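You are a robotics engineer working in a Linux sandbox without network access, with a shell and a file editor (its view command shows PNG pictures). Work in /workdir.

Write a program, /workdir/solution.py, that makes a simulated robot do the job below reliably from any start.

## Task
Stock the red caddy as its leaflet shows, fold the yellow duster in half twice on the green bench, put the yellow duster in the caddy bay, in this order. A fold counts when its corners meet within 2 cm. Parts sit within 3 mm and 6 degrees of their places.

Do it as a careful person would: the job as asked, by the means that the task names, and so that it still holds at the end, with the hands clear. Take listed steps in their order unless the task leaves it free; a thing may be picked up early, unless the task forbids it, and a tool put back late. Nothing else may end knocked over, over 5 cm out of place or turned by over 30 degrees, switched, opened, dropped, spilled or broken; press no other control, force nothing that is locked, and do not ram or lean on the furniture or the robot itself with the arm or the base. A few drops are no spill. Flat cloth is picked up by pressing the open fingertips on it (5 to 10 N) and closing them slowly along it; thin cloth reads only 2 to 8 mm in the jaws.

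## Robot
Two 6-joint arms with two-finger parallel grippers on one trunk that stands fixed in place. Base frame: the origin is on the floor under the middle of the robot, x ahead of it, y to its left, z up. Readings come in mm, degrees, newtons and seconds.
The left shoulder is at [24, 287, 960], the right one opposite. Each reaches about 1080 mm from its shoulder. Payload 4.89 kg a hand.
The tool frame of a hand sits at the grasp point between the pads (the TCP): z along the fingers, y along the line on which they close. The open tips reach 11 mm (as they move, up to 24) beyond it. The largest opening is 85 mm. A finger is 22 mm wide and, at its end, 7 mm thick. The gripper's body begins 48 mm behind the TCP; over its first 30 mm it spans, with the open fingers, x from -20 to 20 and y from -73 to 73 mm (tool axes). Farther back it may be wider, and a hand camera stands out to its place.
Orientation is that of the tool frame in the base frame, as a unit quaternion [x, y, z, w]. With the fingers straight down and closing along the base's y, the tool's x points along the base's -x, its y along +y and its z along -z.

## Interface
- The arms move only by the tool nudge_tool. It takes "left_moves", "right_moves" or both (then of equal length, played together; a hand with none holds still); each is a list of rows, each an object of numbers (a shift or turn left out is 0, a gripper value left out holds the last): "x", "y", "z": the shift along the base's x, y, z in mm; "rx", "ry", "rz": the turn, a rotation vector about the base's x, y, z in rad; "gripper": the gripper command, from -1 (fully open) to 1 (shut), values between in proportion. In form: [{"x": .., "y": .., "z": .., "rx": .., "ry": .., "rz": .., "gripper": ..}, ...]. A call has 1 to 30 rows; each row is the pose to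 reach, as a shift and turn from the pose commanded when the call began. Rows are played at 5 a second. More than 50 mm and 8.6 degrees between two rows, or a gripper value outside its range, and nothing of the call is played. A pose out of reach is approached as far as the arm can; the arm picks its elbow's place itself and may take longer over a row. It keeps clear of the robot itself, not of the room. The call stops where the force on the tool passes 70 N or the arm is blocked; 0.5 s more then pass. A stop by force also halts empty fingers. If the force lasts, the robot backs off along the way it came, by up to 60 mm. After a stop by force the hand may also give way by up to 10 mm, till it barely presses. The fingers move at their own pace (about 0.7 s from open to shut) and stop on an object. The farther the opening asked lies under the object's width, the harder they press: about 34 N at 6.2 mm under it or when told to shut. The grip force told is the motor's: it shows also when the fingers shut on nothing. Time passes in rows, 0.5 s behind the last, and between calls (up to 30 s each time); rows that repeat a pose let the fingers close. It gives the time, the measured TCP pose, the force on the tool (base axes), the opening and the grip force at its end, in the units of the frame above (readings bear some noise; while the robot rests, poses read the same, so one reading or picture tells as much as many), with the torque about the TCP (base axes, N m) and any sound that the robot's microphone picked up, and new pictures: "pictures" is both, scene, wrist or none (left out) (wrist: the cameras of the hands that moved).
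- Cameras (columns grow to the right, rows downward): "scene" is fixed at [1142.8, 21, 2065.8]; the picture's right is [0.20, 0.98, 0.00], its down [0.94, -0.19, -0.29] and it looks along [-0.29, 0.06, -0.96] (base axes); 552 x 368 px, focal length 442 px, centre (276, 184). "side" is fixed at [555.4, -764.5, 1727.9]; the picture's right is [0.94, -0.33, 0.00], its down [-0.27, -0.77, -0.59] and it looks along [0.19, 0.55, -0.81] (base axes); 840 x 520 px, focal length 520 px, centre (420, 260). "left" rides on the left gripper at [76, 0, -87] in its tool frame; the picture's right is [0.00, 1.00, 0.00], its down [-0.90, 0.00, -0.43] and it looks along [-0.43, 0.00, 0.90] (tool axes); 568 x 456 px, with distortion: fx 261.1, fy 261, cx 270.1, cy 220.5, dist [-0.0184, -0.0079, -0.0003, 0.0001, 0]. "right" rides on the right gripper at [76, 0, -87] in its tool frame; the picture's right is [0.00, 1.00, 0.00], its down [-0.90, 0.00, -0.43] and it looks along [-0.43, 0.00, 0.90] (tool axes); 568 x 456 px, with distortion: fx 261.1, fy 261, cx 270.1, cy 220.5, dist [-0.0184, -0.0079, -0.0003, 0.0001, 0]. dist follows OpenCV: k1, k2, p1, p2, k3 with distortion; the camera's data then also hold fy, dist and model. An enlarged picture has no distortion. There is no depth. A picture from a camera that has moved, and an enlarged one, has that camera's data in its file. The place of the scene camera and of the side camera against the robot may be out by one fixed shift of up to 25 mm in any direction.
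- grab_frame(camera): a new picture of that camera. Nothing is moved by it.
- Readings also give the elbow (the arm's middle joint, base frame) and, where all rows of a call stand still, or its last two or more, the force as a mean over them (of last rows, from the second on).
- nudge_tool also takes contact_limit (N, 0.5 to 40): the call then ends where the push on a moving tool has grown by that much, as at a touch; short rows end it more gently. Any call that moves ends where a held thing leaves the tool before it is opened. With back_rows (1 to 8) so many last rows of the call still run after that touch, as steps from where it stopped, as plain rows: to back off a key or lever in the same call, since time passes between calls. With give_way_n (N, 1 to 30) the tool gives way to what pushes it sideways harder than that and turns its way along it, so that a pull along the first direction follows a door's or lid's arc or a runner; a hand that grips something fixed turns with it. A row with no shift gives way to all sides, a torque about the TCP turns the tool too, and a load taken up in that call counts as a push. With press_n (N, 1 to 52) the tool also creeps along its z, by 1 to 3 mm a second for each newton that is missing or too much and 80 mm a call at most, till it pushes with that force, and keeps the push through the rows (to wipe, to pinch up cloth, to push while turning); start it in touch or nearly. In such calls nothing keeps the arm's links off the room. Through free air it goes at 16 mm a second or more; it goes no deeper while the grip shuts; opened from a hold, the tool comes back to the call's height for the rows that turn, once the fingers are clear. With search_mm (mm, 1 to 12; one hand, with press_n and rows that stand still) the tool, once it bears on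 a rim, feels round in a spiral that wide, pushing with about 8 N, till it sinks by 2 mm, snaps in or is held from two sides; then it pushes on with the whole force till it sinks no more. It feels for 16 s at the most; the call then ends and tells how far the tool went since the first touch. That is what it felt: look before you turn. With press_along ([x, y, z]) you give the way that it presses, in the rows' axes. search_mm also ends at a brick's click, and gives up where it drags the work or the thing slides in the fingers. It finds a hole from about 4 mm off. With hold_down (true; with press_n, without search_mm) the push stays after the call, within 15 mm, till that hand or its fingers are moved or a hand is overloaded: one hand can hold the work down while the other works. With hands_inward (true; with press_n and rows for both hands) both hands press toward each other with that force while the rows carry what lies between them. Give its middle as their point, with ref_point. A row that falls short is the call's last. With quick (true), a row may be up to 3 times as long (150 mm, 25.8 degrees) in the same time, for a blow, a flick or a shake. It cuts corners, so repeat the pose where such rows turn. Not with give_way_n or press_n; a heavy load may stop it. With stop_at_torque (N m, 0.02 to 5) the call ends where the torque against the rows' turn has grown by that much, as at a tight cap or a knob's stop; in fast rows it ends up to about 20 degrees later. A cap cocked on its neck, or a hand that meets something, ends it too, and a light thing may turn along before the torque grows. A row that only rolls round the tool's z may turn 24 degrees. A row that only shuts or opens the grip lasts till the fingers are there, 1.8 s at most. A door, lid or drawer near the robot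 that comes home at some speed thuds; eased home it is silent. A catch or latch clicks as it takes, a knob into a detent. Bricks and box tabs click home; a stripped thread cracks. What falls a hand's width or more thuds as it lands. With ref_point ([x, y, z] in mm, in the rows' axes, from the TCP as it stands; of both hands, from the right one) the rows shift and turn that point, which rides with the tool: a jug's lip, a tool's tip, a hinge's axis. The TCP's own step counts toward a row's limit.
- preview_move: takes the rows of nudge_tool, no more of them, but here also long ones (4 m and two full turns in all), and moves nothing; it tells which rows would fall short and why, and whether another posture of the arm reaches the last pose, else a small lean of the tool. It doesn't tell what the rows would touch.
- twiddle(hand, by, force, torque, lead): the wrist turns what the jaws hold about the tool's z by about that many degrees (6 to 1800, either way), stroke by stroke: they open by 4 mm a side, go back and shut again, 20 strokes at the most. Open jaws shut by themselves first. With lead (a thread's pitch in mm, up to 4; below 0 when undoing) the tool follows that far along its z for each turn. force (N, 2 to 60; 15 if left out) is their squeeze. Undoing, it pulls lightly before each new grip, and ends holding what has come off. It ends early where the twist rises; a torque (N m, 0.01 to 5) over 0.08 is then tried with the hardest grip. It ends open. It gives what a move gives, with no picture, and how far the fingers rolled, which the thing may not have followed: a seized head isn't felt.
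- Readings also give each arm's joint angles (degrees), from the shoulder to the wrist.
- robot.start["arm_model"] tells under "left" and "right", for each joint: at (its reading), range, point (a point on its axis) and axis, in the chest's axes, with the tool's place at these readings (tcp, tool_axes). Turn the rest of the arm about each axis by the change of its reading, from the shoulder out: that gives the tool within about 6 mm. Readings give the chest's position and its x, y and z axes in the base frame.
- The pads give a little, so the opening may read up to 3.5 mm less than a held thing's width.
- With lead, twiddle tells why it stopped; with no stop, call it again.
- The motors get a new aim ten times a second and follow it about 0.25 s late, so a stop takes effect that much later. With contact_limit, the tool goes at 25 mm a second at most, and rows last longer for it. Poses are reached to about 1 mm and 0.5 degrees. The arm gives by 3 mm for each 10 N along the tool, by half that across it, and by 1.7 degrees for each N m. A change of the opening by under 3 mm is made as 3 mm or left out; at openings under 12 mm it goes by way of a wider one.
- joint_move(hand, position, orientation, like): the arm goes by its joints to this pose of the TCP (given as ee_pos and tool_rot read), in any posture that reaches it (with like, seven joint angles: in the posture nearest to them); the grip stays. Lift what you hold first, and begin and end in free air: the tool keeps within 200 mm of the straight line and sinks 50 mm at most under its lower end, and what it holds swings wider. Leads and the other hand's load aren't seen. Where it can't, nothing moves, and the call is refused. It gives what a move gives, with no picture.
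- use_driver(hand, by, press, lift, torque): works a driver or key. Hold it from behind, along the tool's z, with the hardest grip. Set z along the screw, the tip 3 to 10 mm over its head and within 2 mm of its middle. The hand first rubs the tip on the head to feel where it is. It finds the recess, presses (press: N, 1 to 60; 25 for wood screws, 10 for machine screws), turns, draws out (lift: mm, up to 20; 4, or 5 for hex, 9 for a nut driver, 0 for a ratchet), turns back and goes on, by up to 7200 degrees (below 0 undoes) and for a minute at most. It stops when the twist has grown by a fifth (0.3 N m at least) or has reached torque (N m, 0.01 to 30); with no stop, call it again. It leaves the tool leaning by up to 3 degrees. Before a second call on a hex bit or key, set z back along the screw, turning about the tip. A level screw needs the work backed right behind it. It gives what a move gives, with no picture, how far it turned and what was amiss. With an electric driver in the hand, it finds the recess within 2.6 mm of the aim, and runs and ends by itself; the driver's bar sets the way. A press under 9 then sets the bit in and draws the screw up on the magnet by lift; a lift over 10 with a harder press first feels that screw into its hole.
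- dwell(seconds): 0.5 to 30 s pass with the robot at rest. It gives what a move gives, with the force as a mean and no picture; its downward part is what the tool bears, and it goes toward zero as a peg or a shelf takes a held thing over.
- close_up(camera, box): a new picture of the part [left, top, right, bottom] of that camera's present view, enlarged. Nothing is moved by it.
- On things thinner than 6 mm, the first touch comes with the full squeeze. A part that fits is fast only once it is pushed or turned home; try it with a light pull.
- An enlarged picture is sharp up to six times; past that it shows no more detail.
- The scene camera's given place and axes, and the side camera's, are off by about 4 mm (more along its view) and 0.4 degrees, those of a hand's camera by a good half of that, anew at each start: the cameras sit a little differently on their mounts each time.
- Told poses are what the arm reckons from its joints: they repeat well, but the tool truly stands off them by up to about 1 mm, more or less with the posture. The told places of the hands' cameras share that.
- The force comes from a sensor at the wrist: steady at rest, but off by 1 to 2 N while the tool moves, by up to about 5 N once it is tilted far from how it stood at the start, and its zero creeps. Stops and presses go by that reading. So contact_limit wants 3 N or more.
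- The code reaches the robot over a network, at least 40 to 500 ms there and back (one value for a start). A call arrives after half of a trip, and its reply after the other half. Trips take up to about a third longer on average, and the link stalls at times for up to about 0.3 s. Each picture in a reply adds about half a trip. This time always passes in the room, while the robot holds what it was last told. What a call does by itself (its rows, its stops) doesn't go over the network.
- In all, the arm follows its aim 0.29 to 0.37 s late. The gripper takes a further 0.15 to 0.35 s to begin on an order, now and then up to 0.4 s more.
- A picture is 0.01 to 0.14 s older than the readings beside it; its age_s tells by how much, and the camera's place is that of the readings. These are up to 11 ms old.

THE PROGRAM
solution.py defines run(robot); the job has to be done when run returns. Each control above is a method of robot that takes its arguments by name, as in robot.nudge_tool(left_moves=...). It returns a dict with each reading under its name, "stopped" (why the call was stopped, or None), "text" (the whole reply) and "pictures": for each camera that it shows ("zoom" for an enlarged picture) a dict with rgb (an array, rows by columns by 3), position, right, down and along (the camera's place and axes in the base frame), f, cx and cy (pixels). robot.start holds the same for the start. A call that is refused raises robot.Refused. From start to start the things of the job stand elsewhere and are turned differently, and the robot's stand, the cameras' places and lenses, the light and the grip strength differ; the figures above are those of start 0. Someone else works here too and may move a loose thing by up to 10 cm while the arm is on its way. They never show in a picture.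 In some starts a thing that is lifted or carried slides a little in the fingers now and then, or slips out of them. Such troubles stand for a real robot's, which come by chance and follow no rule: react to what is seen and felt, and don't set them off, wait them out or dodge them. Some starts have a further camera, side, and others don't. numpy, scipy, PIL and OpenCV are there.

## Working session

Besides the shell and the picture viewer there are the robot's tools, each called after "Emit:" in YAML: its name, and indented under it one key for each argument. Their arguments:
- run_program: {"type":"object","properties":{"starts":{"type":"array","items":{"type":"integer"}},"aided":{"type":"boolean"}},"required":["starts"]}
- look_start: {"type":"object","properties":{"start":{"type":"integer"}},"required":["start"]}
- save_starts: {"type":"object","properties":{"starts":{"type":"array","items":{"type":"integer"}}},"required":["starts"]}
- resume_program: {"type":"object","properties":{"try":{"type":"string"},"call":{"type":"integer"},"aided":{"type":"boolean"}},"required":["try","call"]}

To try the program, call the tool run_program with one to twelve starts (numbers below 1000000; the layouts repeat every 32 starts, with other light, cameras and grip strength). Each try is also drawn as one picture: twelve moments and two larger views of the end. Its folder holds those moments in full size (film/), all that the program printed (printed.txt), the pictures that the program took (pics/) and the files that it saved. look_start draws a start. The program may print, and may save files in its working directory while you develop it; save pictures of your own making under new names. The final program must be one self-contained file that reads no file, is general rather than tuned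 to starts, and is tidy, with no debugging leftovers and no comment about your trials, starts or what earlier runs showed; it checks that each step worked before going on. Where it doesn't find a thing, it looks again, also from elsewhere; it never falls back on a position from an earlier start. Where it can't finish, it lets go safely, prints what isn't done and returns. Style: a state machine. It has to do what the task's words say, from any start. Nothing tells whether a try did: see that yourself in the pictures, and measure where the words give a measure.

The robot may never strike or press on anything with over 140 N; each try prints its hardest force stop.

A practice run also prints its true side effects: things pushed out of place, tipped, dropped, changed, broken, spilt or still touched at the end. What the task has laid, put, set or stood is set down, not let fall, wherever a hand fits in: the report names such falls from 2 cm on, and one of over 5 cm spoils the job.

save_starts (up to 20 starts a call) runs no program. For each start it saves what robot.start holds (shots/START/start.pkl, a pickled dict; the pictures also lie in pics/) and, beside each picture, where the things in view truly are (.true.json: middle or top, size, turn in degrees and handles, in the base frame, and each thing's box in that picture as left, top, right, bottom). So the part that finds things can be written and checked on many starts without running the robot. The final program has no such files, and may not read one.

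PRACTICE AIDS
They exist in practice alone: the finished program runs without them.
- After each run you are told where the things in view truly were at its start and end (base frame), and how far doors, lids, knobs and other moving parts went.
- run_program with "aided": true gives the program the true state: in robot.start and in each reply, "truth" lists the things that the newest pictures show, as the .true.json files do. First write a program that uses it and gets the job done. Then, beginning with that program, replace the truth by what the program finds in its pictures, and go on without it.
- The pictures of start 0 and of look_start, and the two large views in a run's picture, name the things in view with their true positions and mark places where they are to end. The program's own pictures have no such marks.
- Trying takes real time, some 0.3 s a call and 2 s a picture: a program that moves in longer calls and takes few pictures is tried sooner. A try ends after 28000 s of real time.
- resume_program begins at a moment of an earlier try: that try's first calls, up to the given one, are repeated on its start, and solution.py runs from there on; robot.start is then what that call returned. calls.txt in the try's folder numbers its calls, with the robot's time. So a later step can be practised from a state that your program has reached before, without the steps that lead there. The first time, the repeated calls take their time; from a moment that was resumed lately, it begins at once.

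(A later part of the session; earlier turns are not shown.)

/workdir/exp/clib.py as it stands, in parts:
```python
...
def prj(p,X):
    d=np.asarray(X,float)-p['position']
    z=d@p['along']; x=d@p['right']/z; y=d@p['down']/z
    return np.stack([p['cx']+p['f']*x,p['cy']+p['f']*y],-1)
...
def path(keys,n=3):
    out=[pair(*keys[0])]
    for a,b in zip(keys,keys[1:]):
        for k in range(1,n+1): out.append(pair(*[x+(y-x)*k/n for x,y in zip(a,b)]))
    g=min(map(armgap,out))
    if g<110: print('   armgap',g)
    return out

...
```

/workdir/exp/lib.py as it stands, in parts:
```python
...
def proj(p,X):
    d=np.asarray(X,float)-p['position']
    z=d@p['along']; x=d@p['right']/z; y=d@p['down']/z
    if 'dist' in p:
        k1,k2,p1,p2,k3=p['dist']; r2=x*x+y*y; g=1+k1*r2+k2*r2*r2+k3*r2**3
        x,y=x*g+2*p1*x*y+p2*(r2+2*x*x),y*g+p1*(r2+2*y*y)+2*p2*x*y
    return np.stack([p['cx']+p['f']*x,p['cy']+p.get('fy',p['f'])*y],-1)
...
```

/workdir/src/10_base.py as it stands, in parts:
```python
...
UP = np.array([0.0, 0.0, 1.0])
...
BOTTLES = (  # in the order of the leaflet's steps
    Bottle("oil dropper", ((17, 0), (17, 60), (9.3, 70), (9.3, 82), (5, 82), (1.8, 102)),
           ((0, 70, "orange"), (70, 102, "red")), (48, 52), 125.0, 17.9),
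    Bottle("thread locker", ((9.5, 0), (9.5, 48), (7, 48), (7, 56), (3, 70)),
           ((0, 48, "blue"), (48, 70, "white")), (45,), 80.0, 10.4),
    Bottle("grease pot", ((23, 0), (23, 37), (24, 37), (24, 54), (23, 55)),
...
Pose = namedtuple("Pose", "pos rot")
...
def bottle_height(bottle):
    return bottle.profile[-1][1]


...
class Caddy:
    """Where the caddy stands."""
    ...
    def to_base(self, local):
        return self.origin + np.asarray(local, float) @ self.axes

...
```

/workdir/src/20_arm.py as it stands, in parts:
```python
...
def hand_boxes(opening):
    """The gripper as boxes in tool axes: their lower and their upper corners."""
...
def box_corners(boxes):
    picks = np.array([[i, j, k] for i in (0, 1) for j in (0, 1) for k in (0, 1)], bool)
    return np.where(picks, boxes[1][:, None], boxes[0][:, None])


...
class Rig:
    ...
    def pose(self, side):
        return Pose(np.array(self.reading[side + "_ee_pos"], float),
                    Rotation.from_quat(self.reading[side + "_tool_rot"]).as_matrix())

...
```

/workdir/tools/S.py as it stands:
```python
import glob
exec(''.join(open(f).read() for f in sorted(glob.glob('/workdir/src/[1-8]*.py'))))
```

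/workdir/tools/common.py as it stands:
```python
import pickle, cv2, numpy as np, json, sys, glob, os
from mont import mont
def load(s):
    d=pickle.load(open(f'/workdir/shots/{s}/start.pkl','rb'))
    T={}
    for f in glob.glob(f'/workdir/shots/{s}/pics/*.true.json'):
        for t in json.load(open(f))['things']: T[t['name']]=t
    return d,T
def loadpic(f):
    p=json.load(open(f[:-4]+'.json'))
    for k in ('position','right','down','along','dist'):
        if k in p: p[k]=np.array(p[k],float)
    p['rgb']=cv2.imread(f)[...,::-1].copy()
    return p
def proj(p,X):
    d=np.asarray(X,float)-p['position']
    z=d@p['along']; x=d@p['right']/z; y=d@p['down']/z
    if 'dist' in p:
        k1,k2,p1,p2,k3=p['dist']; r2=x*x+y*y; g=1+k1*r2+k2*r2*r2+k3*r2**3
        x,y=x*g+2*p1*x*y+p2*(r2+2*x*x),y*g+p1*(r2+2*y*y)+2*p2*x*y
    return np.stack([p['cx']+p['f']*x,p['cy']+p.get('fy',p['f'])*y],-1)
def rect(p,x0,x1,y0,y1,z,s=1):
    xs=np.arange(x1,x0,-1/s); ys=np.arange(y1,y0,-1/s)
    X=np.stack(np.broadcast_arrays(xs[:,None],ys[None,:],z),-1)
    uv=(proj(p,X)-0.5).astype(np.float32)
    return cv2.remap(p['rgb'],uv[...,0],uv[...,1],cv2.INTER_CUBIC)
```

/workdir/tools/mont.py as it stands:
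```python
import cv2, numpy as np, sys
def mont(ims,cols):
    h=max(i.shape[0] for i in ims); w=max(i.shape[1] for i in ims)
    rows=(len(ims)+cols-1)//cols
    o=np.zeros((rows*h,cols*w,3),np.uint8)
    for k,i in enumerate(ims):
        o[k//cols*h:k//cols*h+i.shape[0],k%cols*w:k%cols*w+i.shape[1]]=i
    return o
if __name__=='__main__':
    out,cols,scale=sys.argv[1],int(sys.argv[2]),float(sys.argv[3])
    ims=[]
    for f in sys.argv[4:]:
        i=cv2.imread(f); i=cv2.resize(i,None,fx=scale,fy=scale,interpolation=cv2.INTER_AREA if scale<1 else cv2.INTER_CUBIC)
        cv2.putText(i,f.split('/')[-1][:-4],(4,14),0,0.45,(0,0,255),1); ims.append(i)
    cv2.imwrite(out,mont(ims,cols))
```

Emit:
run_program:
  starts: [0,1,2,3,4,5,6,8,9,10,11,12]
  aided: true

```text
start 0: the program ran to its end; ended at 179 s after 106 calls; force stops 0; side effects: none; picture: runs/029_start0/film.png
truly, at the start (base frame, mm): oil dropper middle [701.0, -442.0, 791.0], turned 124.0 degrees; thread locker middle [804.0, -11.0, 775.0], turned -23.0 degrees; grease pot middle [663.0, -286.0, 767.0], turned -109.0 degrees; sealant stick middle [640.0, -454.0, 777.0], turned 31.0 degrees; leak tester middle [668.0, -77.0, 787.0], turned -7.0 degrees; graphite puffer middle [641.0, -187.0, 778.0], turned 154.0 degrees; yellow duster middle [830.0, 210.0, 742.0], its own corners [[649.0, 293.0, 741.0], [727.0, 46.0, 741.0], [1013.0, 112.0, 741.0], [927.0, 395.0, 741.0]], 94% lying open; green bench top [946.0, 60.0, 740.0], turned -90.0 degrees; caddy bay top [824.0, -240.0, 744.0], turned -90.0 degrees
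truly, at the end (base frame, mm): oil dropper middle [701.0, -440.0, 791.0], turned 132.0 degrees; thread locker middle [965.0, -161.0, 779.0], turned -19.0 degrees; grease pot middle [775.0, -257.0, 771.0], turned -92.0 degrees; sealant stick middle [965.0, -263.0, 781.0], turned 47.0 degrees; leak tester middle [965.0, -312.0, 791.0], turned 11.0 degrees; graphite puffer middle [965.0, -366.0, 782.0], turned -166.0 degrees; yellow duster middle [830.0, 210.0, 742.0], its own corners [[649.0, 293.0, 741.0], [727.0, 46.0, 741.0], [1013.0, 112.0, 741.0], [927.0, 395.0, 741.0]], 94% lying open; green bench top [946.0, 60.0, 740.0], turned -90.0 degrees; caddy bay top [824.0, -240.0, 744.0], turned -90.0 degrees
oil d right (30, 52, 6.0) SLID stopped in row 6 (right hand): the held thing left the tool; [-53.9  35.4   9.3] tilt 0 w 33.6 4.9 1.5 [701.0, -440.0, 791.0]
  later [701.0, -440.0, 791.0] 0 4.9
  dropped [701.0, -440.0, 791.0] 0
greas right (30, 46, 6.0) SLID stopped in row 12 (right hand): the held thing left the tool [-59.4 -22.6   4.8] tilt 0 w 47.3 20.3 1.7 [775.0, -257.0, 771.0]
  later [775.0, -257.0, 771.0] 0 20.3
  dropped [775.0, -257.0, 771.0] 0
graph right (30, 58, 6.0) SLID None [-4.2  0.9  5.9] tilt 0 w 28.4 28.4 33.2 [965.0, -367.0, 805.0]
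force 0.1

start 1: the program ran to its end; ended at 161 s after 99 calls; force stops 0; side effects: none; picture: runs/029_start1/film.png
truly, at the start (base frame, mm): oil dropper middle [651.0, -362.0, 791.0], turned 179.0 degrees; thread locker middle [700.0, -503.0, 775.0], turned -95.0 degrees; grease pot middle [637.0, -296.0, 767.0], turned 36.0 degrees; sealant stick middle [646.0, -193.0, 777.0], turned -109.0 degrees; leak tester middle [667.0, -126.0, 787.0], turned -121.0 degrees; graphite puffer middle [781.0, -60.0, 778.0], turned 75.0 degrees; yellow duster middle [806.0, 171.0, 742.0], its own corners [[628.0, 260.0, 741.0], [697.0, 11.0, 741.0], [986.0, 66.0, 741.0], [909.0, 352.0, 741.0]], 94% lying open; green bench top [946.0, 10.0, 740.0], turned -90.0 degrees; caddy bay top [824.0, -290.0, 744.0], turned -90.0 degrees; red caddy middle [856.0, -290.0, 753.0], turned -90.0 degrees
truly, at the end (base frame, mm): oil dropper middle [965.0, -165.0, 795.0], turned 83.0 degrees; thread locker middle [966.0, -210.0, 779.0], turned -23.0 degrees; grease pot middle [965.0, -260.0, 771.0], turned 81.0 degrees; sealant stick middle [965.0, -312.0, 781.0], turned -53.0 degrees; leak tester middle [965.0, -363.0, 791.0], turned -93.0 degrees; graphite puffer middle [965.0, -415.0, 782.0], turned 115.0 degrees; yellow duster middle [806.0, 171.0, 742.0], its own corners [[628.0, 260.0, 741.0], [697.0, 11.0, 741.0], [986.0, 66.0, 741.0], [909.0, 352.0, 741.0]], 94% lying open; green bench top [946.0, 10.0, 740.0], turned -90.0 degrees; caddy bay top [824.0, -290.0, 744.0], turned -90.0 degrees
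MOVED grease pot [ 15. -74.   0.]
leak  right (30, 52, 6.0) SLID None [-1.8  0.   3.6] tilt 1 w 39.7 39.1 41.2 [964.0, -364.0, 817.0]
force 0.0

start 2: the program ran to its end; ended at 169 s after 100 calls; force stops 0; side effects: none; picture: runs/029_start2/film.png
truly, at the start (base frame, mm): oil dropper middle [720.0, -308.0, 791.0], turned -61.0 degrees; thread locker middle [712.0, -116.0, 775.0], turned -91.0 degrees; grease pot middle [701.0, -195.0, 767.0], turned 133.0 degrees; sealant stick middle [733.0, -504.0, 777.0], turned 154.0 degrees; leak tester middle [870.0, -1.0, 787.0], turned -119.0 degrees; graphite puffer middle [718.0, -50.0, 778.0], turned 112.0 degrees; yellow duster middle [850.0, 214.0, 742.0], its own corners [[687.0, 328.0, 741.0], [719.0, 71.0, 741.0], [1013.0, 85.0, 741.0], [978.0, 378.0, 741.0]], 94% lying open; green bench top [996.0, 60.0, 740.0], turned -90.0 degrees; caddy bay top [874.0, -240.0, 744.0], turned -90.0 degrees
truly, at the end (base frame, mm): oil dropper middle [1015.0, -115.0, 795.0], turned -49.0 degrees; thread locker middle [1015.0, -161.0, 779.0], turned -78.0 degrees; grease pot middle [1015.0, -211.0, 771.0], turned 157.0 degrees; sealant stick middle [1015.0, -263.0, 781.0], turned 138.0 degrees; leak tester middle [1015.0, -313.0, 791.0], turned -95.0 degrees; graphite puffer middle [1015.0, -366.0, 782.0], turned 136.0 degrees; yellow duster middle [850.0, 214.0, 742.0], its own corners [[687.0, 328.0, 741.0], [719.0, 71.0, 741.0], [1013.0, 85.0, 741.0], [978.0, 378.0, 741.0]], 94% lying open; green bench top [996.0, 60.0, 740.0], turned -90.0 degrees; caddy bay top [874.0, -240.0, 744.0], turned -90.0 degrees
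force 0.1

start 3: the program ran to its end; ended at 179 s after 103 calls; force stops 0; side effects: none; picture: runs/029_start3/film.png
truly, at the start (base frame, mm): oil dropper middle [745.0, -437.0, 791.0], turned 178.0 degrees; thread locker middle [623.0, -201.0, 775.0], turned 165.0 degrees; grease pot middle [823.0, -419.0, 767.0], turned 32.0 degrees; sealant stick middle [644.0, -258.0, 777.0], turned -150.0 degrees; leak tester middle [686.0, 4.0, 787.0], turned -146.0 degrees; graphite puffer middle [644.0, -83.0, 778.0], turned 92.0 degrees; yellow duster middle [808.0, 284.0, 742.0], its own corners [[701.0, 452.0, 741.0], [632.0, 202.0, 741.0], [908.0, 101.0, 741.0], [990.0, 386.0, 741.0]], 94% lying open; green bench top [946.0, 110.0, 740.0], turned -90.0 degrees; caddy bay top [824.0, -190.0, 744.0], turned -90.0 degrees; red caddy middle [856.0, -190.0, 753.0], turned -90.0 degrees
truly, at the end (base frame, mm): oil dropper middle [964.0, -66.0, 795.0], turned -162.0 degrees; thread locker middle [872.0, -111.0, 754.0], turned 111.0 degrees; grease pot middle [965.0, -161.0, 771.0], turned 47.0 degrees; sealant stick middle [966.0, -213.0, 781.0], turned 170.0 degrees; leak tester middle [966.0, -263.0, 791.0], turned -129.0 degrees; graphite puffer middle [966.0, -316.0, 782.0], turned 124.0 degrees; yellow duster middle [808.0, 284.0, 742.0], its own corners [[701.0, 452.0, 741.0], [632.0, 202.0, 741.0], [908.0, 101.0, 741.0], [990.0, 386.0, 741.0]], 94% lying open; green bench top [946.0, 110.0, 740.0], turned -90.0 degrees; caddy bay top [824.0, -190.0, 744.0], turned -90.0 degrees
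oil d right (30, 48, 6.0) SLID None [-1.3 -0.2  1.8] tilt 1 w 33.6 33.6 25.0 [966.0, -64.0, 824.0]
threa right (30, 45, 6.0) SLID stopped in row 21 (right hand): the held thing left the tool [ -8.8 -24.6  59.9] tilt 90 w 18.8 0.0 21.3 [871.0, -111.0, 754.0]
  later [871.0, -111.0, 754.0] 90 0.0
  dropped [871.0, -111.0, 754.0] 90
leak  right (30, 52, 6.0) SLID None [-2.8  0.5  4.5] tilt 1 w 39.1 39.1 25.2 [965.0, -263.0, 816.0]
force 0.1

start 4: the program ran to its end; ended at 165 s after 93 calls; force stops 0; side effects: none; picture: runs/029_start4/film.png
truly, at the start (base frame, mm): oil dropper middle [673.0, -289.0, 791.0], turned 71.0 degrees; thread locker middle [796.0, -369.0, 775.0], turned -170.0 degrees; grease pot middle [704.0, -138.0, 767.0], turned -17.0 degrees; sealant stick middle [854.0, 1.0, 777.0], turned 85.0 degrees; leak tester middle [703.0, 3.0, 787.0], turned -143.0 degrees; graphite puffer middle [726.0, -65.0, 778.0], turned 83.0 degrees; yellow duster middle [851.0, 280.0, 742.0], its own corners [[742.0, 446.0, 741.0], [676.0, 196.0, 741.0], [954.0, 99.0, 741.0], [1031.0, 384.0, 741.0]], 94% lying open; green bench top [996.0, 110.0, 740.0], turned -90.0 degrees; caddy bay top [874.0, -190.0, 744.0], turned -90.0 degrees
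truly, at the end (base frame, mm): oil dropper middle [1015.0, -65.0, 795.0], turned 79.0 degrees; thread locker middle [1015.0, -110.0, 779.0], turned 126.0 degrees; grease pot middle [1015.0, -160.0, 771.0], turned 2.0 degrees; sealant stick middle [1015.0, -211.0, 781.0], turned 117.0 degrees; leak tester middle [1015.0, -262.0, 791.0], turned -164.0 degrees; graphite puffer middle [1015.0, -316.0, 782.0], turned 101.0 degrees; yellow duster middle [851.0, 280.0, 742.0], its own corners [[742.0, 446.0, 741.0], [676.0, 196.0, 741.0], [954.0, 99.0, 741.0], [1031.0, 384.0, 741.0]], 94% lying open; green bench top [996.0, 110.0, 740.0], turned -90.0 degrees; caddy bay top [874.0, -190.0, 744.0], turned -90.0 degrees
force 0.2

start 5: the program ran to its end; ended at 185 s after 103 calls; force stops 0; side effects: none; picture: runs/029_start5/film.png
truly, at the start (base frame, mm): oil dropper middle [749.0, -392.0, 791.0], turned -178.0 degrees; thread locker middle [720.0, 49.0, 775.0], turned 45.0 degrees; grease pot middle [648.0, -108.0, 767.0], turned 66.0 degrees; sealant stick middle [665.0, -302.0, 777.0], turned 109.0 degrees; leak tester middle [657.0, 36.0, 787.0], turned -143.0 degrees; graphite puffer middle [830.0, 49.0, 778.0], turned 88.0 degrees; yellow duster middle [832.0, 316.0, 742.0], its own corners [[655.0, 407.0, 741.0], [721.0, 157.0, 741.0], [1011.0, 209.0, 741.0], [937.0, 495.0, 741.0]], 94% lying open; green bench top [946.0, 160.0, 740.0], turned -90.0 degrees; caddy bay top [823.0, -140.0, 744.0], turned -90.0 degrees
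truly, at the end (base frame, mm): oil dropper middle [930.0, -19.0, 795.0], turned -167.0 degrees; thread locker middle [965.0, -61.0, 779.0], turned -9.0 degrees; grease pot middle [980.0, -91.0, 793.0], turned 86.0 degrees; sealant stick middle [965.0, -163.0, 781.0], turned 115.0 degrees; leak tester middle [965.0, -213.0, 791.0], turned -127.0 degrees; graphite puffer middle [965.0, -266.0, 782.0], turned 112.0 degrees; yellow duster middle [832.0, 316.0, 742.0], its own corners [[655.0, 407.0, 741.0], [721.0, 157.0, 741.0], [1011.0, 209.0, 741.0], [937.0, 495.0, 741.0]], 94% lying open; green bench top [946.0, 160.0, 740.0], turned -90.0 degrees; caddy bay top [823.0, -140.0, 744.0], turned -90.0 degrees
oil d right (30, 48, 6.0) SLID None [-44.4   4.6   7.8] tilt 32 w 33.6 6.9 8.9 [928.0, -18.0, 796.0]
  end oil dropper [-35.  -2.   0.] 32 stopped in row 4 (right hand): the force on the tool changed by as much as was asked; the commanded pose now lies on the row's line, as far along as the tool got
MOVED grease pot [14. 54.  0.]
MOVED2 grease pot [20.  15.  27.5]
  end grease pot [16.  19.3 21.5] 0 stopped in row 5 (right hand): the force on the tool changed by as much as was asked; the commanded pose now lies on the row's line, as far along as the tool got
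force 0.2

start 6: the program ran to its end; ended at 169 s after 92 calls; force stops 0; side effects: none; picture: runs/029_start6/film.png
truly, at the start (base frame, mm): oil dropper middle [774.0, -410.0, 791.0], turned 138.0 degrees; thread locker middle [624.0, -311.0, 775.0], turned -6.0 degrees; grease pot middle [644.0, -390.0, 767.0], turned -153.0 degrees; sealant stick middle [649.0, -188.0, 777.0], turned -80.0 degrees; leak tester middle [663.0, -128.0, 787.0], turned -118.0 degrees; graphite puffer middle [645.0, -11.0, 778.0], turned 109.0 degrees; yellow duster middle [830.0, 257.0, 742.0], its own corners [[687.0, 395.0, 741.0], [678.0, 136.0, 741.0], [970.0, 103.0, 741.0], [983.0, 398.0, 741.0]], 94% lying open; green bench top [946.0, 110.0, 740.0], turned -90.0 degrees; caddy bay top [823.0, -190.0, 744.0], turned -90.0 degrees; red caddy middle [856.0, -190.0, 753.0], turned -90.0 degrees
truly, at the end (base frame, mm): oil dropper middle [965.0, -65.0, 795.0], turned 161.0 degrees; thread locker middle [964.0, -110.0, 779.0], turned 52.0 degrees; grease pot middle [971.0, -154.0, 782.0], turned -116.0 degrees; sealant stick middle [964.0, -213.0, 781.0], turned -59.0 degrees; leak tester middle [965.0, -262.0, 791.0], turned -85.0 degrees; graphite puffer middle [965.0, -316.0, 782.0], turned -51.0 degrees; yellow duster middle [830.0, 257.0, 742.0], its own corners [[687.0, 395.0, 741.0], [678.0, 136.0, 741.0], [970.0, 103.0, 741.0], [983.0, 398.0, 741.0]], 94% lying open; green bench top [946.0, 110.0, 740.0], turned -90.0 degrees; caddy bay top [823.0, -190.0, 744.0], turned -90.0 degrees
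greas right (30, 46, 6.0) SLID None [-7.7  0.3  4.7] tilt 12 w 47.2 47.2 39.9 [961.0, -164.0, 793.0]
  end grease pot [ 7.   6.3 10.5] 54 stopped in row 4 (right hand): the force on the tool changed by as much as was asked; the commanded pose now lies on the row's line, as far along as the tool got
leak  right (30, 52, 6.0) SLID None [-3.8 -0.3  6.1] tilt 2 w 39.2 39.2 40.5 [963.0, -263.0, 814.0]
force 0.2

start 8: the program ran to its end; ended at 167 s after 96 calls; force stops 0; side effects: none; picture: runs/029_start8/film.png
truly, at the start (base frame, mm): oil dropper middle [656.0, -161.0, 791.0], turned 121.0 degrees; thread locker middle [698.0, -36.0, 775.0], turned 41.0 degrees; grease pot middle [687.0, -466.0, 767.0], turned -90.0 degrees; sealant stick middle [767.0, -35.0, 777.0], turned 159.0 degrees; leak tester middle [640.0, -66.0, 787.0], turned -16.0 degrees; graphite puffer middle [661.0, -321.0, 778.0], turned 147.0 degrees; yellow duster middle [822.0, 217.0, 742.0], its own corners [[636.0, 289.0, 741.0], [729.0, 47.0, 741.0], [1011.0, 130.0, 741.0], [907.0, 407.0, 741.0]], 94% lying open; green bench top [946.0, 60.0, 740.0], turned -90.0 degrees; caddy bay top [824.0, -240.0, 744.0], turned -90.0 degrees; red caddy middle [856.0, -240.0, 753.0], turned -90.0 degrees
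truly, at the end (base frame, mm): oil dropper middle [964.0, -116.0, 795.0], turned 123.0 degrees; thread locker middle [965.0, -159.0, 779.0], turned 81.0 degrees; grease pot middle [965.0, -211.0, 771.0], turned -42.0 degrees; sealant stick middle [965.0, -262.0, 781.0], turned 103.0 degrees; leak tester middle [965.0, -313.0, 791.0], turned 0.0 degrees; graphite puffer middle [965.0, -365.0, 782.0], turned -155.0 degrees; yellow duster middle [822.0, 217.0, 742.0], its own corners [[636.0, 289.0, 741.0], [729.0, 47.0, 741.0], [1011.0, 130.0, 741.0], [907.0, 407.0, 741.0]], 94% lying open; green bench top [946.0, 60.0, 740.0], turned -90.0 degrees; caddy bay top [824.0, -240.0, 744.0], turned -90.0 degrees
force 0.1

start 9: the program ran to its end; ended at 152 s after 91 calls; force stops 0; side effects: none; picture: runs/029_start9/film.png
truly, at the start (base frame, mm): oil dropper middle [663.0, -163.0, 791.0], turned -117.0 degrees; thread locker middle [701.0, 5.0, 775.0], turned -47.0 degrees; grease pot middle [683.0, -392.0, 767.0], turned 40.0 degrees; sealant stick middle [630.0, -218.0, 777.0], turned 84.0 degrees; leak tester middle [667.0, -97.0, 787.0], turned -88.0 degrees; graphite puffer middle [864.0, 41.0, 778.0], turned -63.0 degrees; yellow duster middle [856.0, 213.0, 742.0], its own corners [[704.0, 341.0, 741.0], [713.0, 82.0, 741.0], [1007.0, 69.0, 741.0], [998.0, 365.0, 741.0]], 93% lying open; green bench top [946.0, 110.0, 740.0], turned -90.0 degrees; caddy bay top [823.0, -190.0, 744.0], turned -90.0 degrees; red caddy middle [856.0, -190.0, 753.0], turned -90.0 degrees
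truly, at the end (base frame, mm): oil dropper middle [965.0, -66.0, 795.0], turned -133.0 degrees; thread locker middle [964.0, -110.0, 779.0], turned -15.0 degrees; grease pot middle [965.0, -161.0, 771.0], turned 87.0 degrees; sealant stick middle [964.0, -214.0, 781.0], turned 148.0 degrees; leak tester middle [965.0, -263.0, 791.0], turned -63.0 degrees; graphite puffer middle [965.0, -316.0, 782.0], turned -31.0 degrees; yellow duster middle [856.0, 213.0, 742.0], its own corners [[704.0, 341.0, 741.0], [713.0, 82.0, 741.0], [1007.0, 69.0, 741.0], [998.0, 365.0, 741.0]], 93% lying open; green bench top [946.0, 110.0, 740.0], turned -90.0 degrees; caddy bay top [823.0, -190.0, 744.0], turned -90.0 degrees
force 0.2

start 10: the program ran to its end; ended at 149 s after 87 calls; force stops 0; side effects: none; picture: runs/029_start10/film.png
truly, at the start (base frame, mm): oil dropper middle [650.0, -168.0, 791.0], turned -102.0 degrees; thread locker middle [719.0, 102.0, 775.0], turned 103.0 degrees; grease pot middle [650.0, -72.0, 767.0], turned -100.0 degrees; sealant stick middle [773.0, -341.0, 777.0], turned -165.0 degrees; leak tester middle [641.0, 123.0, 787.0], turned -80.0 degrees; graphite puffer middle [811.0, 146.0, 778.0], turned 82.0 degrees; yellow duster middle [804.0, 351.0, 742.0], its own corners [[620.0, 426.0, 741.0], [708.0, 182.0, 741.0], [992.0, 260.0, 741.0], [893.0, 539.0, 741.0]], 94% lying open; green bench top [946.0, 210.0, 740.0], turned -90.0 degrees; caddy bay top [823.0, -90.0, 744.0], turned -90.0 degrees
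truly, at the end (base frame, mm): oil dropper middle [965.0, 35.0, 795.0], turned -90.0 degrees; thread locker middle [964.0, -10.0, 779.0], turned 87.0 degrees; grease pot middle [964.0, -60.0, 771.0], turned -84.0 degrees; sealant stick middle [964.0, -113.0, 781.0], turned -101.0 degrees; leak tester middle [964.0, -162.0, 791.0], turned -66.0 degrees; graphite puffer middle [964.0, -215.0, 782.0], turned 106.0 degrees; yellow duster middle [804.0, 351.0, 742.0], its own corners [[620.0, 426.0, 741.0], [708.0, 182.0, 741.0], [992.0, 260.0, 741.0], [893.0, 539.0, 741.0]], 94% lying open; green bench top [946.0, 210.0, 740.0], turned -90.0 degrees; caddy bay top [823.0, -90.0, 744.0], turned -90.0 degrees
seala right (30, 64, 6.0) SLID None [-2.3  0.2  4.3] tilt 0 w 24.1 24.1 23.0 [964.0, -113.0, 807.0]
force 0.2

start 11: the program ran to its end; ended at 201 s after 105 calls; force stops 0; side effects: none; picture: runs/029_start11/film.png
truly, at the start (base frame, mm): oil dropper middle [605.0, -408.0, 791.0], turned -19.0 degrees; thread locker middle [670.0, -238.0, 775.0], turned 4.0 degrees; grease pot middle [655.0, -124.0, 767.0], turned -74.0 degrees; sealant stick middle [821.0, -413.0, 777.0], turned -82.0 degrees; leak tester middle [856.0, 55.0, 787.0], turned -13.0 degrees; graphite puffer middle [638.0, -3.0, 778.0], turned 104.0 degrees; yellow duster middle [805.0, 256.0, 742.0], its own corners [[627.0, 345.0, 741.0], [696.0, 95.0, 741.0], [985.0, 151.0, 741.0], [908.0, 437.0, 741.0]], 94% lying open; green bench top [946.0, 110.0, 740.0], turned -90.0 degrees; caddy bay top [823.0, -190.0, 744.0], turned -90.0 degrees; red caddy middle [856.0, -190.0, 753.0], turned -90.0 degrees; caddy leaflet middle [1141.0, -252.0, 873.0], turned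 -98.0 degrees
truly, at the end (base frame, mm): oil dropper middle [965.0, -65.0, 795.0], turned 5.0 degrees; thread locker middle [965.0, -111.0, 779.0], turned 52.0 degrees; grease pot middle [641.0, -201.0, 767.0], turned -43.0 degrees; sealant stick middle [965.0, -212.0, 781.0], turned -74.0 degrees; leak tester middle [964.0, -263.0, 791.0], turned -5.0 degrees; graphite puffer middle [964.0, -316.0, 782.0], turned -56.0 degrees; yellow duster middle [805.0, 256.0, 742.0], its own corners [[627.0, 345.0, 741.0], [696.0, 95.0, 741.0], [985.0, 151.0, 741.0], [908.0, 437.0, 741.0]], 94% lying open; green bench top [946.0, 110.0, 740.0], turned -90.0 degrees; caddy bay top [823.0, -190.0, 744.0], turned -90.0 degrees
MOVED grease pot [ 13. -61.   0.]
MOVED2 grease pot [-27.  -16.   28.5]
greas right (30, 46, 6.0) SLID None [-181.  -237.8  -68.7] tilt 0 w 48.4 45.2 0.1 [641.0, -201.0, 767.0]
  end grease pot [-323.   -40.7   -4.5] 0 None
force 0.1

start 12: the program ran to its end; ended at 166 s after 98 calls; force stops 0; side effects: none; picture: runs/029_start12/film.png
truly, at the start (base frame, mm): oil dropper middle [723.0, -447.0, 791.0], turned 35.0 degrees; thread locker middle [789.0, -9.0, 775.0], turned -115.0 degrees; grease pot middle [666.0, -167.0, 767.0], turned 101.0 degrees; sealant stick middle [668.0, -265.0, 777.0], turned 166.0 degrees; leak tester middle [809.0, 53.0, 787.0], turned 88.0 degrees; graphite puffer middle [659.0, -91.0, 778.0], turned 161.0 degrees; yellow duster middle [810.0, 206.0, 742.0], its own corners [[652.0, 326.0, 741.0], [673.0, 69.0, 741.0], [966.0, 69.0, 741.0], [945.0, 364.0, 741.0]], 93% lying open; green bench top [946.0, 110.0, 740.0], turned -90.0 degrees; caddy bay top [823.0, -190.0, 744.0],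 turned -90.0 degrees
truly, at the end (base frame, mm): oil dropper middle [964.0, -65.0, 795.0], turned 60.0 degrees; thread locker middle [964.0, -110.0, 779.0], turned -75.0 degrees; grease pot middle [964.0, -160.0, 771.0], turned 109.0 degrees; sealant stick middle [964.0, -213.0, 781.0], turned 125.0 degrees; leak tester middle [964.0, -264.0, 791.0], turned 104.0 degrees; graphite puffer middle [964.0, -316.0, 782.0], turned -151.0 degrees; yellow duster middle [810.0, 206.0, 742.0], its own corners [[652.0, 326.0, 741.0], [673.0, 69.0, 741.0], [966.0, 69.0, 741.0], [945.0, 364.0, 741.0]], 93% lying open; green bench top [946.0, 110.0, 740.0], turned -90.0 degrees; caddy bay top [823.0, -190.0, 744.0], turned -90.0 degrees
force 0.2
```

```bash
cd /workdir; cat > tools/ds.py <<'E'
from common import *
def dataset(run):
    """yield (start, tag, pic, truth dict, poses) for each logged picture"""
    for d in sorted(glob.glob(f'/workdir/runs/{run}_start*'),key=lambda d:int(d.split('start')[-1])):
        if not os.path.exists(d+'/log.json'): continue
        L=json.load(open(d+'/log.json')); fs=[f for f in sorted(glob.glob(d+'/pics/*.png')) if not os.path.basename(f).startswith('000')]
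        T={t['name']:t for t in L[0]['truth']}
        for l,f in zip(L[1:],fs):
            T=dict(T); T.update({t['name']:t for t in l['truth'] or []})
            yield int(d.split('start')[-1]),l['tag'],f,T,l['pose']
E
cd tools; python3 - <<'E'
from ds import *
sel=[]
for s,tag,f,T,P in dataset('029'):
    if s in (5,11,1) and 'grease' in tag: print(s,tag,T['grease pot']['centre'],np.round(P['right'][0]))
    if (s==5 and ('over oil' in tag or 'after oil' in tag or 'after grease' in tag)) or (s==6 and 'grease' in tag and 'pick' not in tag) or (s==3 and ('dropped' in tag or 'lost' in tag)) or (s==0 and ('grasp graph' in tag or 'over graph' in tag)): sel.append(f); print(s,tag)
os.system('python3 mont.py /tmp/a.png 4 0.75 '+' '.join(sel))
E
```

```text
0 right hover graphite puffer
0 right grasp graphite puffer
0 right over graphite puffer
1 right hover grease pot [652.0, -370.0, 767.0] [ 634. -296.  840.]
1 right hover grease pot [652.0, -370.0, 767.0] [ 649. -371.  839.]
1 right pick grease pot [652.0, -370.0, 767.0] [ 649. -371.  790.]
1 right grasp grease pot [652.0, -370.0, 767.0] [ 649. -371.  791.]
1 right over grease pot [965.0, -259.0, 802.0] [ 963. -262.  825.]
1 right after grease pot [965.0, -260.0, 771.0] [ 963. -263.  842.]
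3 scene lost
3 right lost thread locker
3 right dropped thread locker
5 right hover oil dropper
5 right over oil dropper
5 right after oil dropper
5 right hover grease pot [662.0, -54.0, 767.0] [ 645. -110.  839.]
5 right hover grease pot [667.0, -31.0, 767.0] [660. -55. 840.]
5 right pick grease pot [673.0, -33.0, 767.0] [660. -56. 791.]
5 right grasp grease pot [682.0, -39.0, 767.0] [660. -56. 790.]
5 right over grease pot [979.0, -91.0, 803.0] [ 962. -113.  826.]
5 right after grease pot [980.0, -91.0, 793.0] [ 962. -113.  844.]
5 right after grease pot
6 right hover grease pot
6 right grasp grease pot
6 right over grease pot
6 right after grease pot
11 right hover grease pot [668.0, -185.0, 767.0] [ 652. -125.  841.]
11 right hover grease pot [673.0, -212.0, 767.0] [ 666. -186.  840.]
11 right pick grease pot [643.0, -200.0, 768.0] [ 665. -186.  791.]
11 right grasp grease pot [641.0, -201.0, 768.0] [ 665. -186.  793.]
11 right over grease pot [641.0, -201.0, 767.0] [ 962. -163.  824.]
11 right after grease pot [641.0, -201.0, 767.0] [ 962. -162.  844.]
```

View /tmp/a.png

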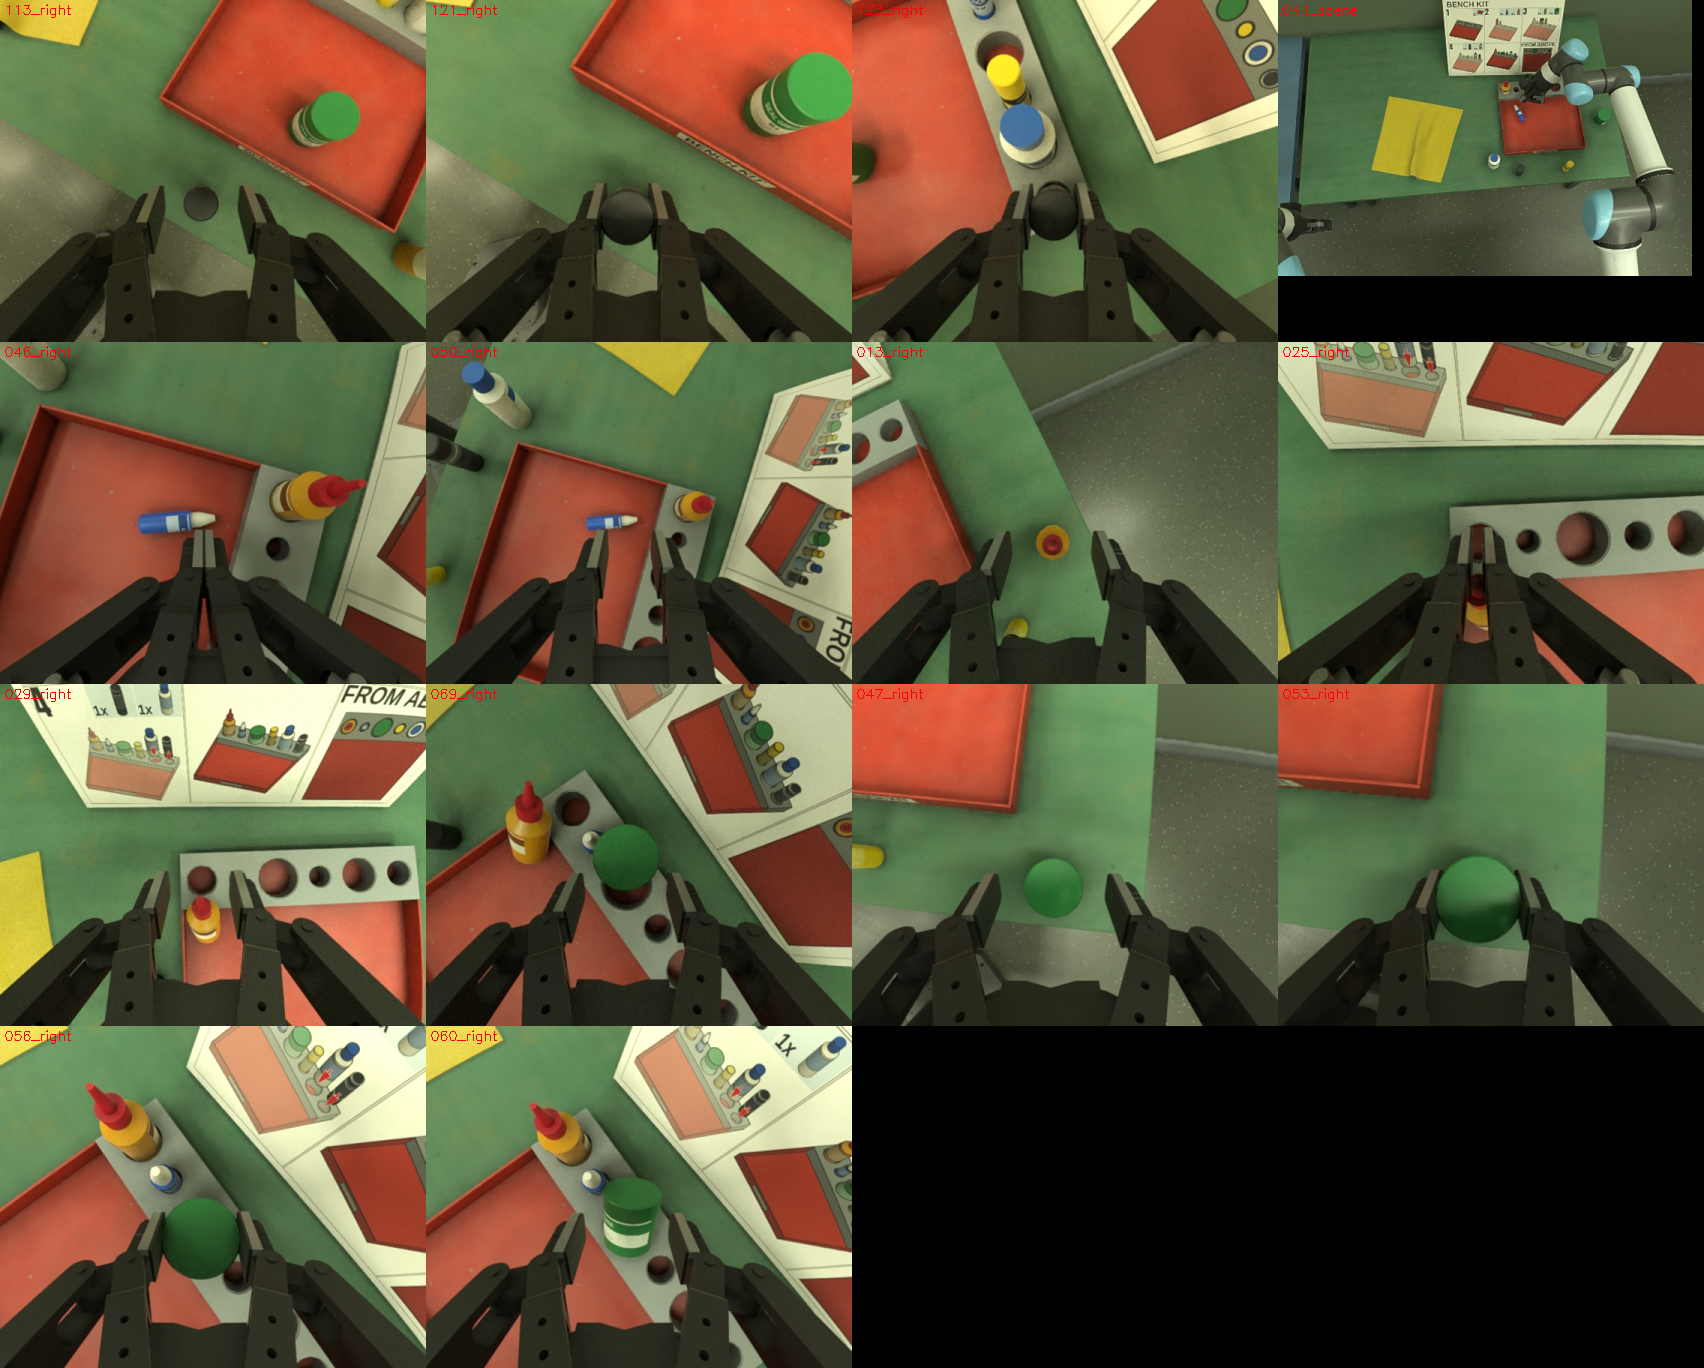

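```bash
cd /workdir/tools; cat > col.py <<'E'
from ds import *
from S import *
import collections
rng=np.random.default_rng(0)
def tone(rgb):
    L=np.log(cv2.GaussianBlur(rgb.astype(np.float32),(0,0),0.7)+4)
    g=(L[...,1]-L[...,0]>0.3)&(L[...,1]-L[...,2]>0.15)&(L[...,1]>3.5)
    ref=np.median(L[g],axis=0)
    D=L-ref
    return np.dstack([D[...,0]-D[...,1],D[...,2]-D[...,1],D.max(axis=2)]),ref,g.mean()
def handmask(p,pose,w):
    m=np.zeros(p['rgb'].shape[:2],np.uint8)
    for c in box_corners(hand_boxes(w))[:13]:
        X=pose.pos+c@pose.rot.T; z=(X-p['position'])@p['along']
        if z.min()<8: continue
        q=dict(p); q.pop('dist',None)
        cv2.fillConvexPoly(m,cv2.convexHull(np.round(proj(q,X)).astype(np.int32)),1)
    return m
B={'oil dropper':[(2,68,'orange'),(72,100,'red')],'thread locker':[(2,46,'blue'),(50,69,'white')],'grease pot':[(2,35,'greenbody'),(39,55,'green')],'sealant stick':[(2,75,'yellow')],'leak tester':[(2,74,'white'),(78,94,'blue')],'graphite puffer':[(2,76,'black')]}
S=collections.defaultdict(list); refs=[]
for s,tag,f,T,P in dataset('029'):
    side=tag.split()[0]
    if side=='scene' or not ('survey' in tag or 'hover' in tag or 'after' in tag or 'grasp' in tag): continue
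    p=loadpic(f); t,ref,sh=tone(p['rgb']); refs.append((s,*ref,sh)); pose=Pose(np.array(P[side][0]),np.array(P[side][1])); m=handmask(p,pose,P[side][2]); m=cv2.dilate(m,np.ones((7,7)))
    def add(k,X):
        X=X[(X-p['position'])@p['along']>30]
        uv=proj(p,X).astype(int); ok=(uv>=0).all(1)&(uv[:,0]<568)&(uv[:,1]<456); uv=uv[ok]; uv=uv[m[uv[:,1],uv[:,0]]==0]
        if len(uv): S[k].append(t[uv[:,1],uv[:,0]])
    for b in BOTTLES:
        if T[b.name]['tilt']>1: continue
        foot=np.array(T[b.name]['centre'])-UP*bottle_height(b)/2
        for h0,h1,k in B[b.name]:
            h=rng.uniform(h0,h1,12); X=foot+h[:,None]*UP
            add(b.name[:4]+' '+k,X)
    cad=Caddy(*T['caddy bay']['top'][:2],0)
    add('caddy',cad.to_base(np.c_[rng.uniform(-90,90,30),rng.uniform(-130,130,30),np.full(30,4)]))
    add('rack',cad.to_base(np.c_[rng.choice([112,170],30),rng.uniform(-130,130,30),np.full(30,26)]))
    add('duster',np.array(T['yellow duster']['centre'])+np.c_[rng.uniform(-100,100,(30,2)),np.zeros(30)])
    bt=np.array(T['green bench']['top'])
    add('bench',bt+np.c_[rng.uniform(-330,-250,30),rng.uniform(-580,580,30),np.zeros(30)])
    add('floor',bt+np.c_[rng.uniform(-600,-400,30),rng.uniform(-580,580,30),np.zeros(30)])
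    if 'survey' in tag and s==0: cv2.imwrite('/tmp/m.png',np.where(m[...,None]>0,p['rgb']//2+100,p['rgb'])[...,::-1])
np.set_printoptions(precision=2,suppress=True,linewidth=200)
refs=np.array(refs)
for s in np.unique(refs[:,0]):
    r=refs[refs[:,0]==s]; print(int(s),np.percentile(r[:,1]-r[:,2],[5,95]),np.percentile(r[:,3]-r[:,2],[5,95]),np.percentile(r[:,2],[5,95]),r[:,4].min())
ims=[]
for k in S:
    a=np.vstack(S[k]); print(k.ljust(15),*[np.percentile(a[:,i],[10,50,90]) for i in range(3)])
    im=np.zeros((250,500,3),np.uint8)
    for x,y,z in a[rng.permutation(len(a))[:2500]]:
        cv2.circle(im,(int(80+x*60),int(150-y*60)),0,(255,255,255),-1); cv2.circle(im,(int(330+x*60),int(100-z*60)),0,(100,255,255),-1)
    for cx,cy in ((80,150),(330,100)): cv2.drawMarker(im,(cx,cy),(0,0,255),cv2.MARKER_CROSS,120)
    cv2.putText(im,k,(4,14),0,0.5,(0,255,0),1); ims.append(im)
ims.append(cv2.resize(cv2.imread('/tmp/m.png'),(311,250)))
cv2.imwrite('/tmp/a.png',mont(ims,4))
E
python3 col.py
```

```text
0 [-0.39 -0.31] [-0.59 -0.52] [4.73 5.1 ] 0.037056770447244876
1 [-0.53 -0.32] [-0.61 -0.48] [4.76 4.97] 0.06065063627378305
2 [-0.39 -0.35] [-0.48 -0.43] [4.8  5.02] 0.1654080182851495
3 [-0.38 -0.33] [-0.49 -0.45] [4.65 4.83] 0.17047735977267112
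4 [-0.43 -0.38] [-0.45 -0.41] [4.71 4.9 ] 0.14886412774894983
5 [-0.39 -0.35] [-0.49 -0.45] [4.82 4.97] 0.1851564430442303
6 [-0.37 -0.32] [-0.45 -0.41] [4.73 5.01] 0.12327418458117123
8 [-0.39 -0.35] [-0.45 -0.42] [4.85 5.08] 0.15920357672349889
9 [-0.38 -0.32] [-0.5  -0.43] [4.81 5.  ] 0.07878135038299976
10 [-0.4  -0.34] [-0.53 -0.48] [4.74 4.91] 0.11517404867803312
11 [-0.39 -0.36] [-0.43 -0.4 ] [4.66 4.83] 0.10715499135161849
12 [-0.38 -0.34] [-0.49 -0.46] [4.74 4.9 ] 0.14259019026439337
oil  orange     [0.4  0.83 1.58] [-0.92  0.08  0.31] [0.15 0.47 0.82]
oil  red        [0.95 1.53 1.82] [0.03 0.27 0.4 ] [0.15 0.43 0.74]
grea greenbody  [-0.49 -0.35 -0.04] [-0.39 -0.25 -0.08] [-0.44 -0.02  0.22]
grea green      [-0.45 -0.36 -0.06] [-0.3  -0.23 -0.04] [-0.25  0.11  0.29]
seal yellow     [0.36 0.44 0.5 ] [-1.5  -1.07 -0.14] [0.05 0.69 1.  ]
leak white      [-0.18  0.01  0.34] [0.09 0.63 0.84] [0.1  0.46 0.81]
grap black      [0.16 0.27 0.35] [0.08 0.21 0.26] [-1.04 -0.62 -0.13]
caddy           [1.03 1.17 1.26] [0.02 0.07 0.16] [0.62 0.76 0.89]
rack            [0.27 0.3  0.36] [0.08 0.25 0.28] [0.11 0.52 0.66]
bench           [-0.01  0.04  0.43] [-0.26  0.02  0.16] [-0.3   0.06  0.7 ]
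floor           [0.01 0.29 1.12] [-0.03  0.12  0.22] [-0.27  0.14  0.82]
thre blue       [-0.36  0.21  0.36] [0.03 0.34 0.9 ] [-0.    0.4   0.68]
thre white      [0.29 0.34 0.4 ] [0.06 0.19 0.25] [0.33 0.72 0.95]
leak blue       [-0.23 -0.12  0.08] [0.06 0.8  0.84] [0.05 0.54 0.81]
duster          [0.05 0.43 0.85] [-0.9  -0.59  0.09] [-0.09  0.81  0.91]
```

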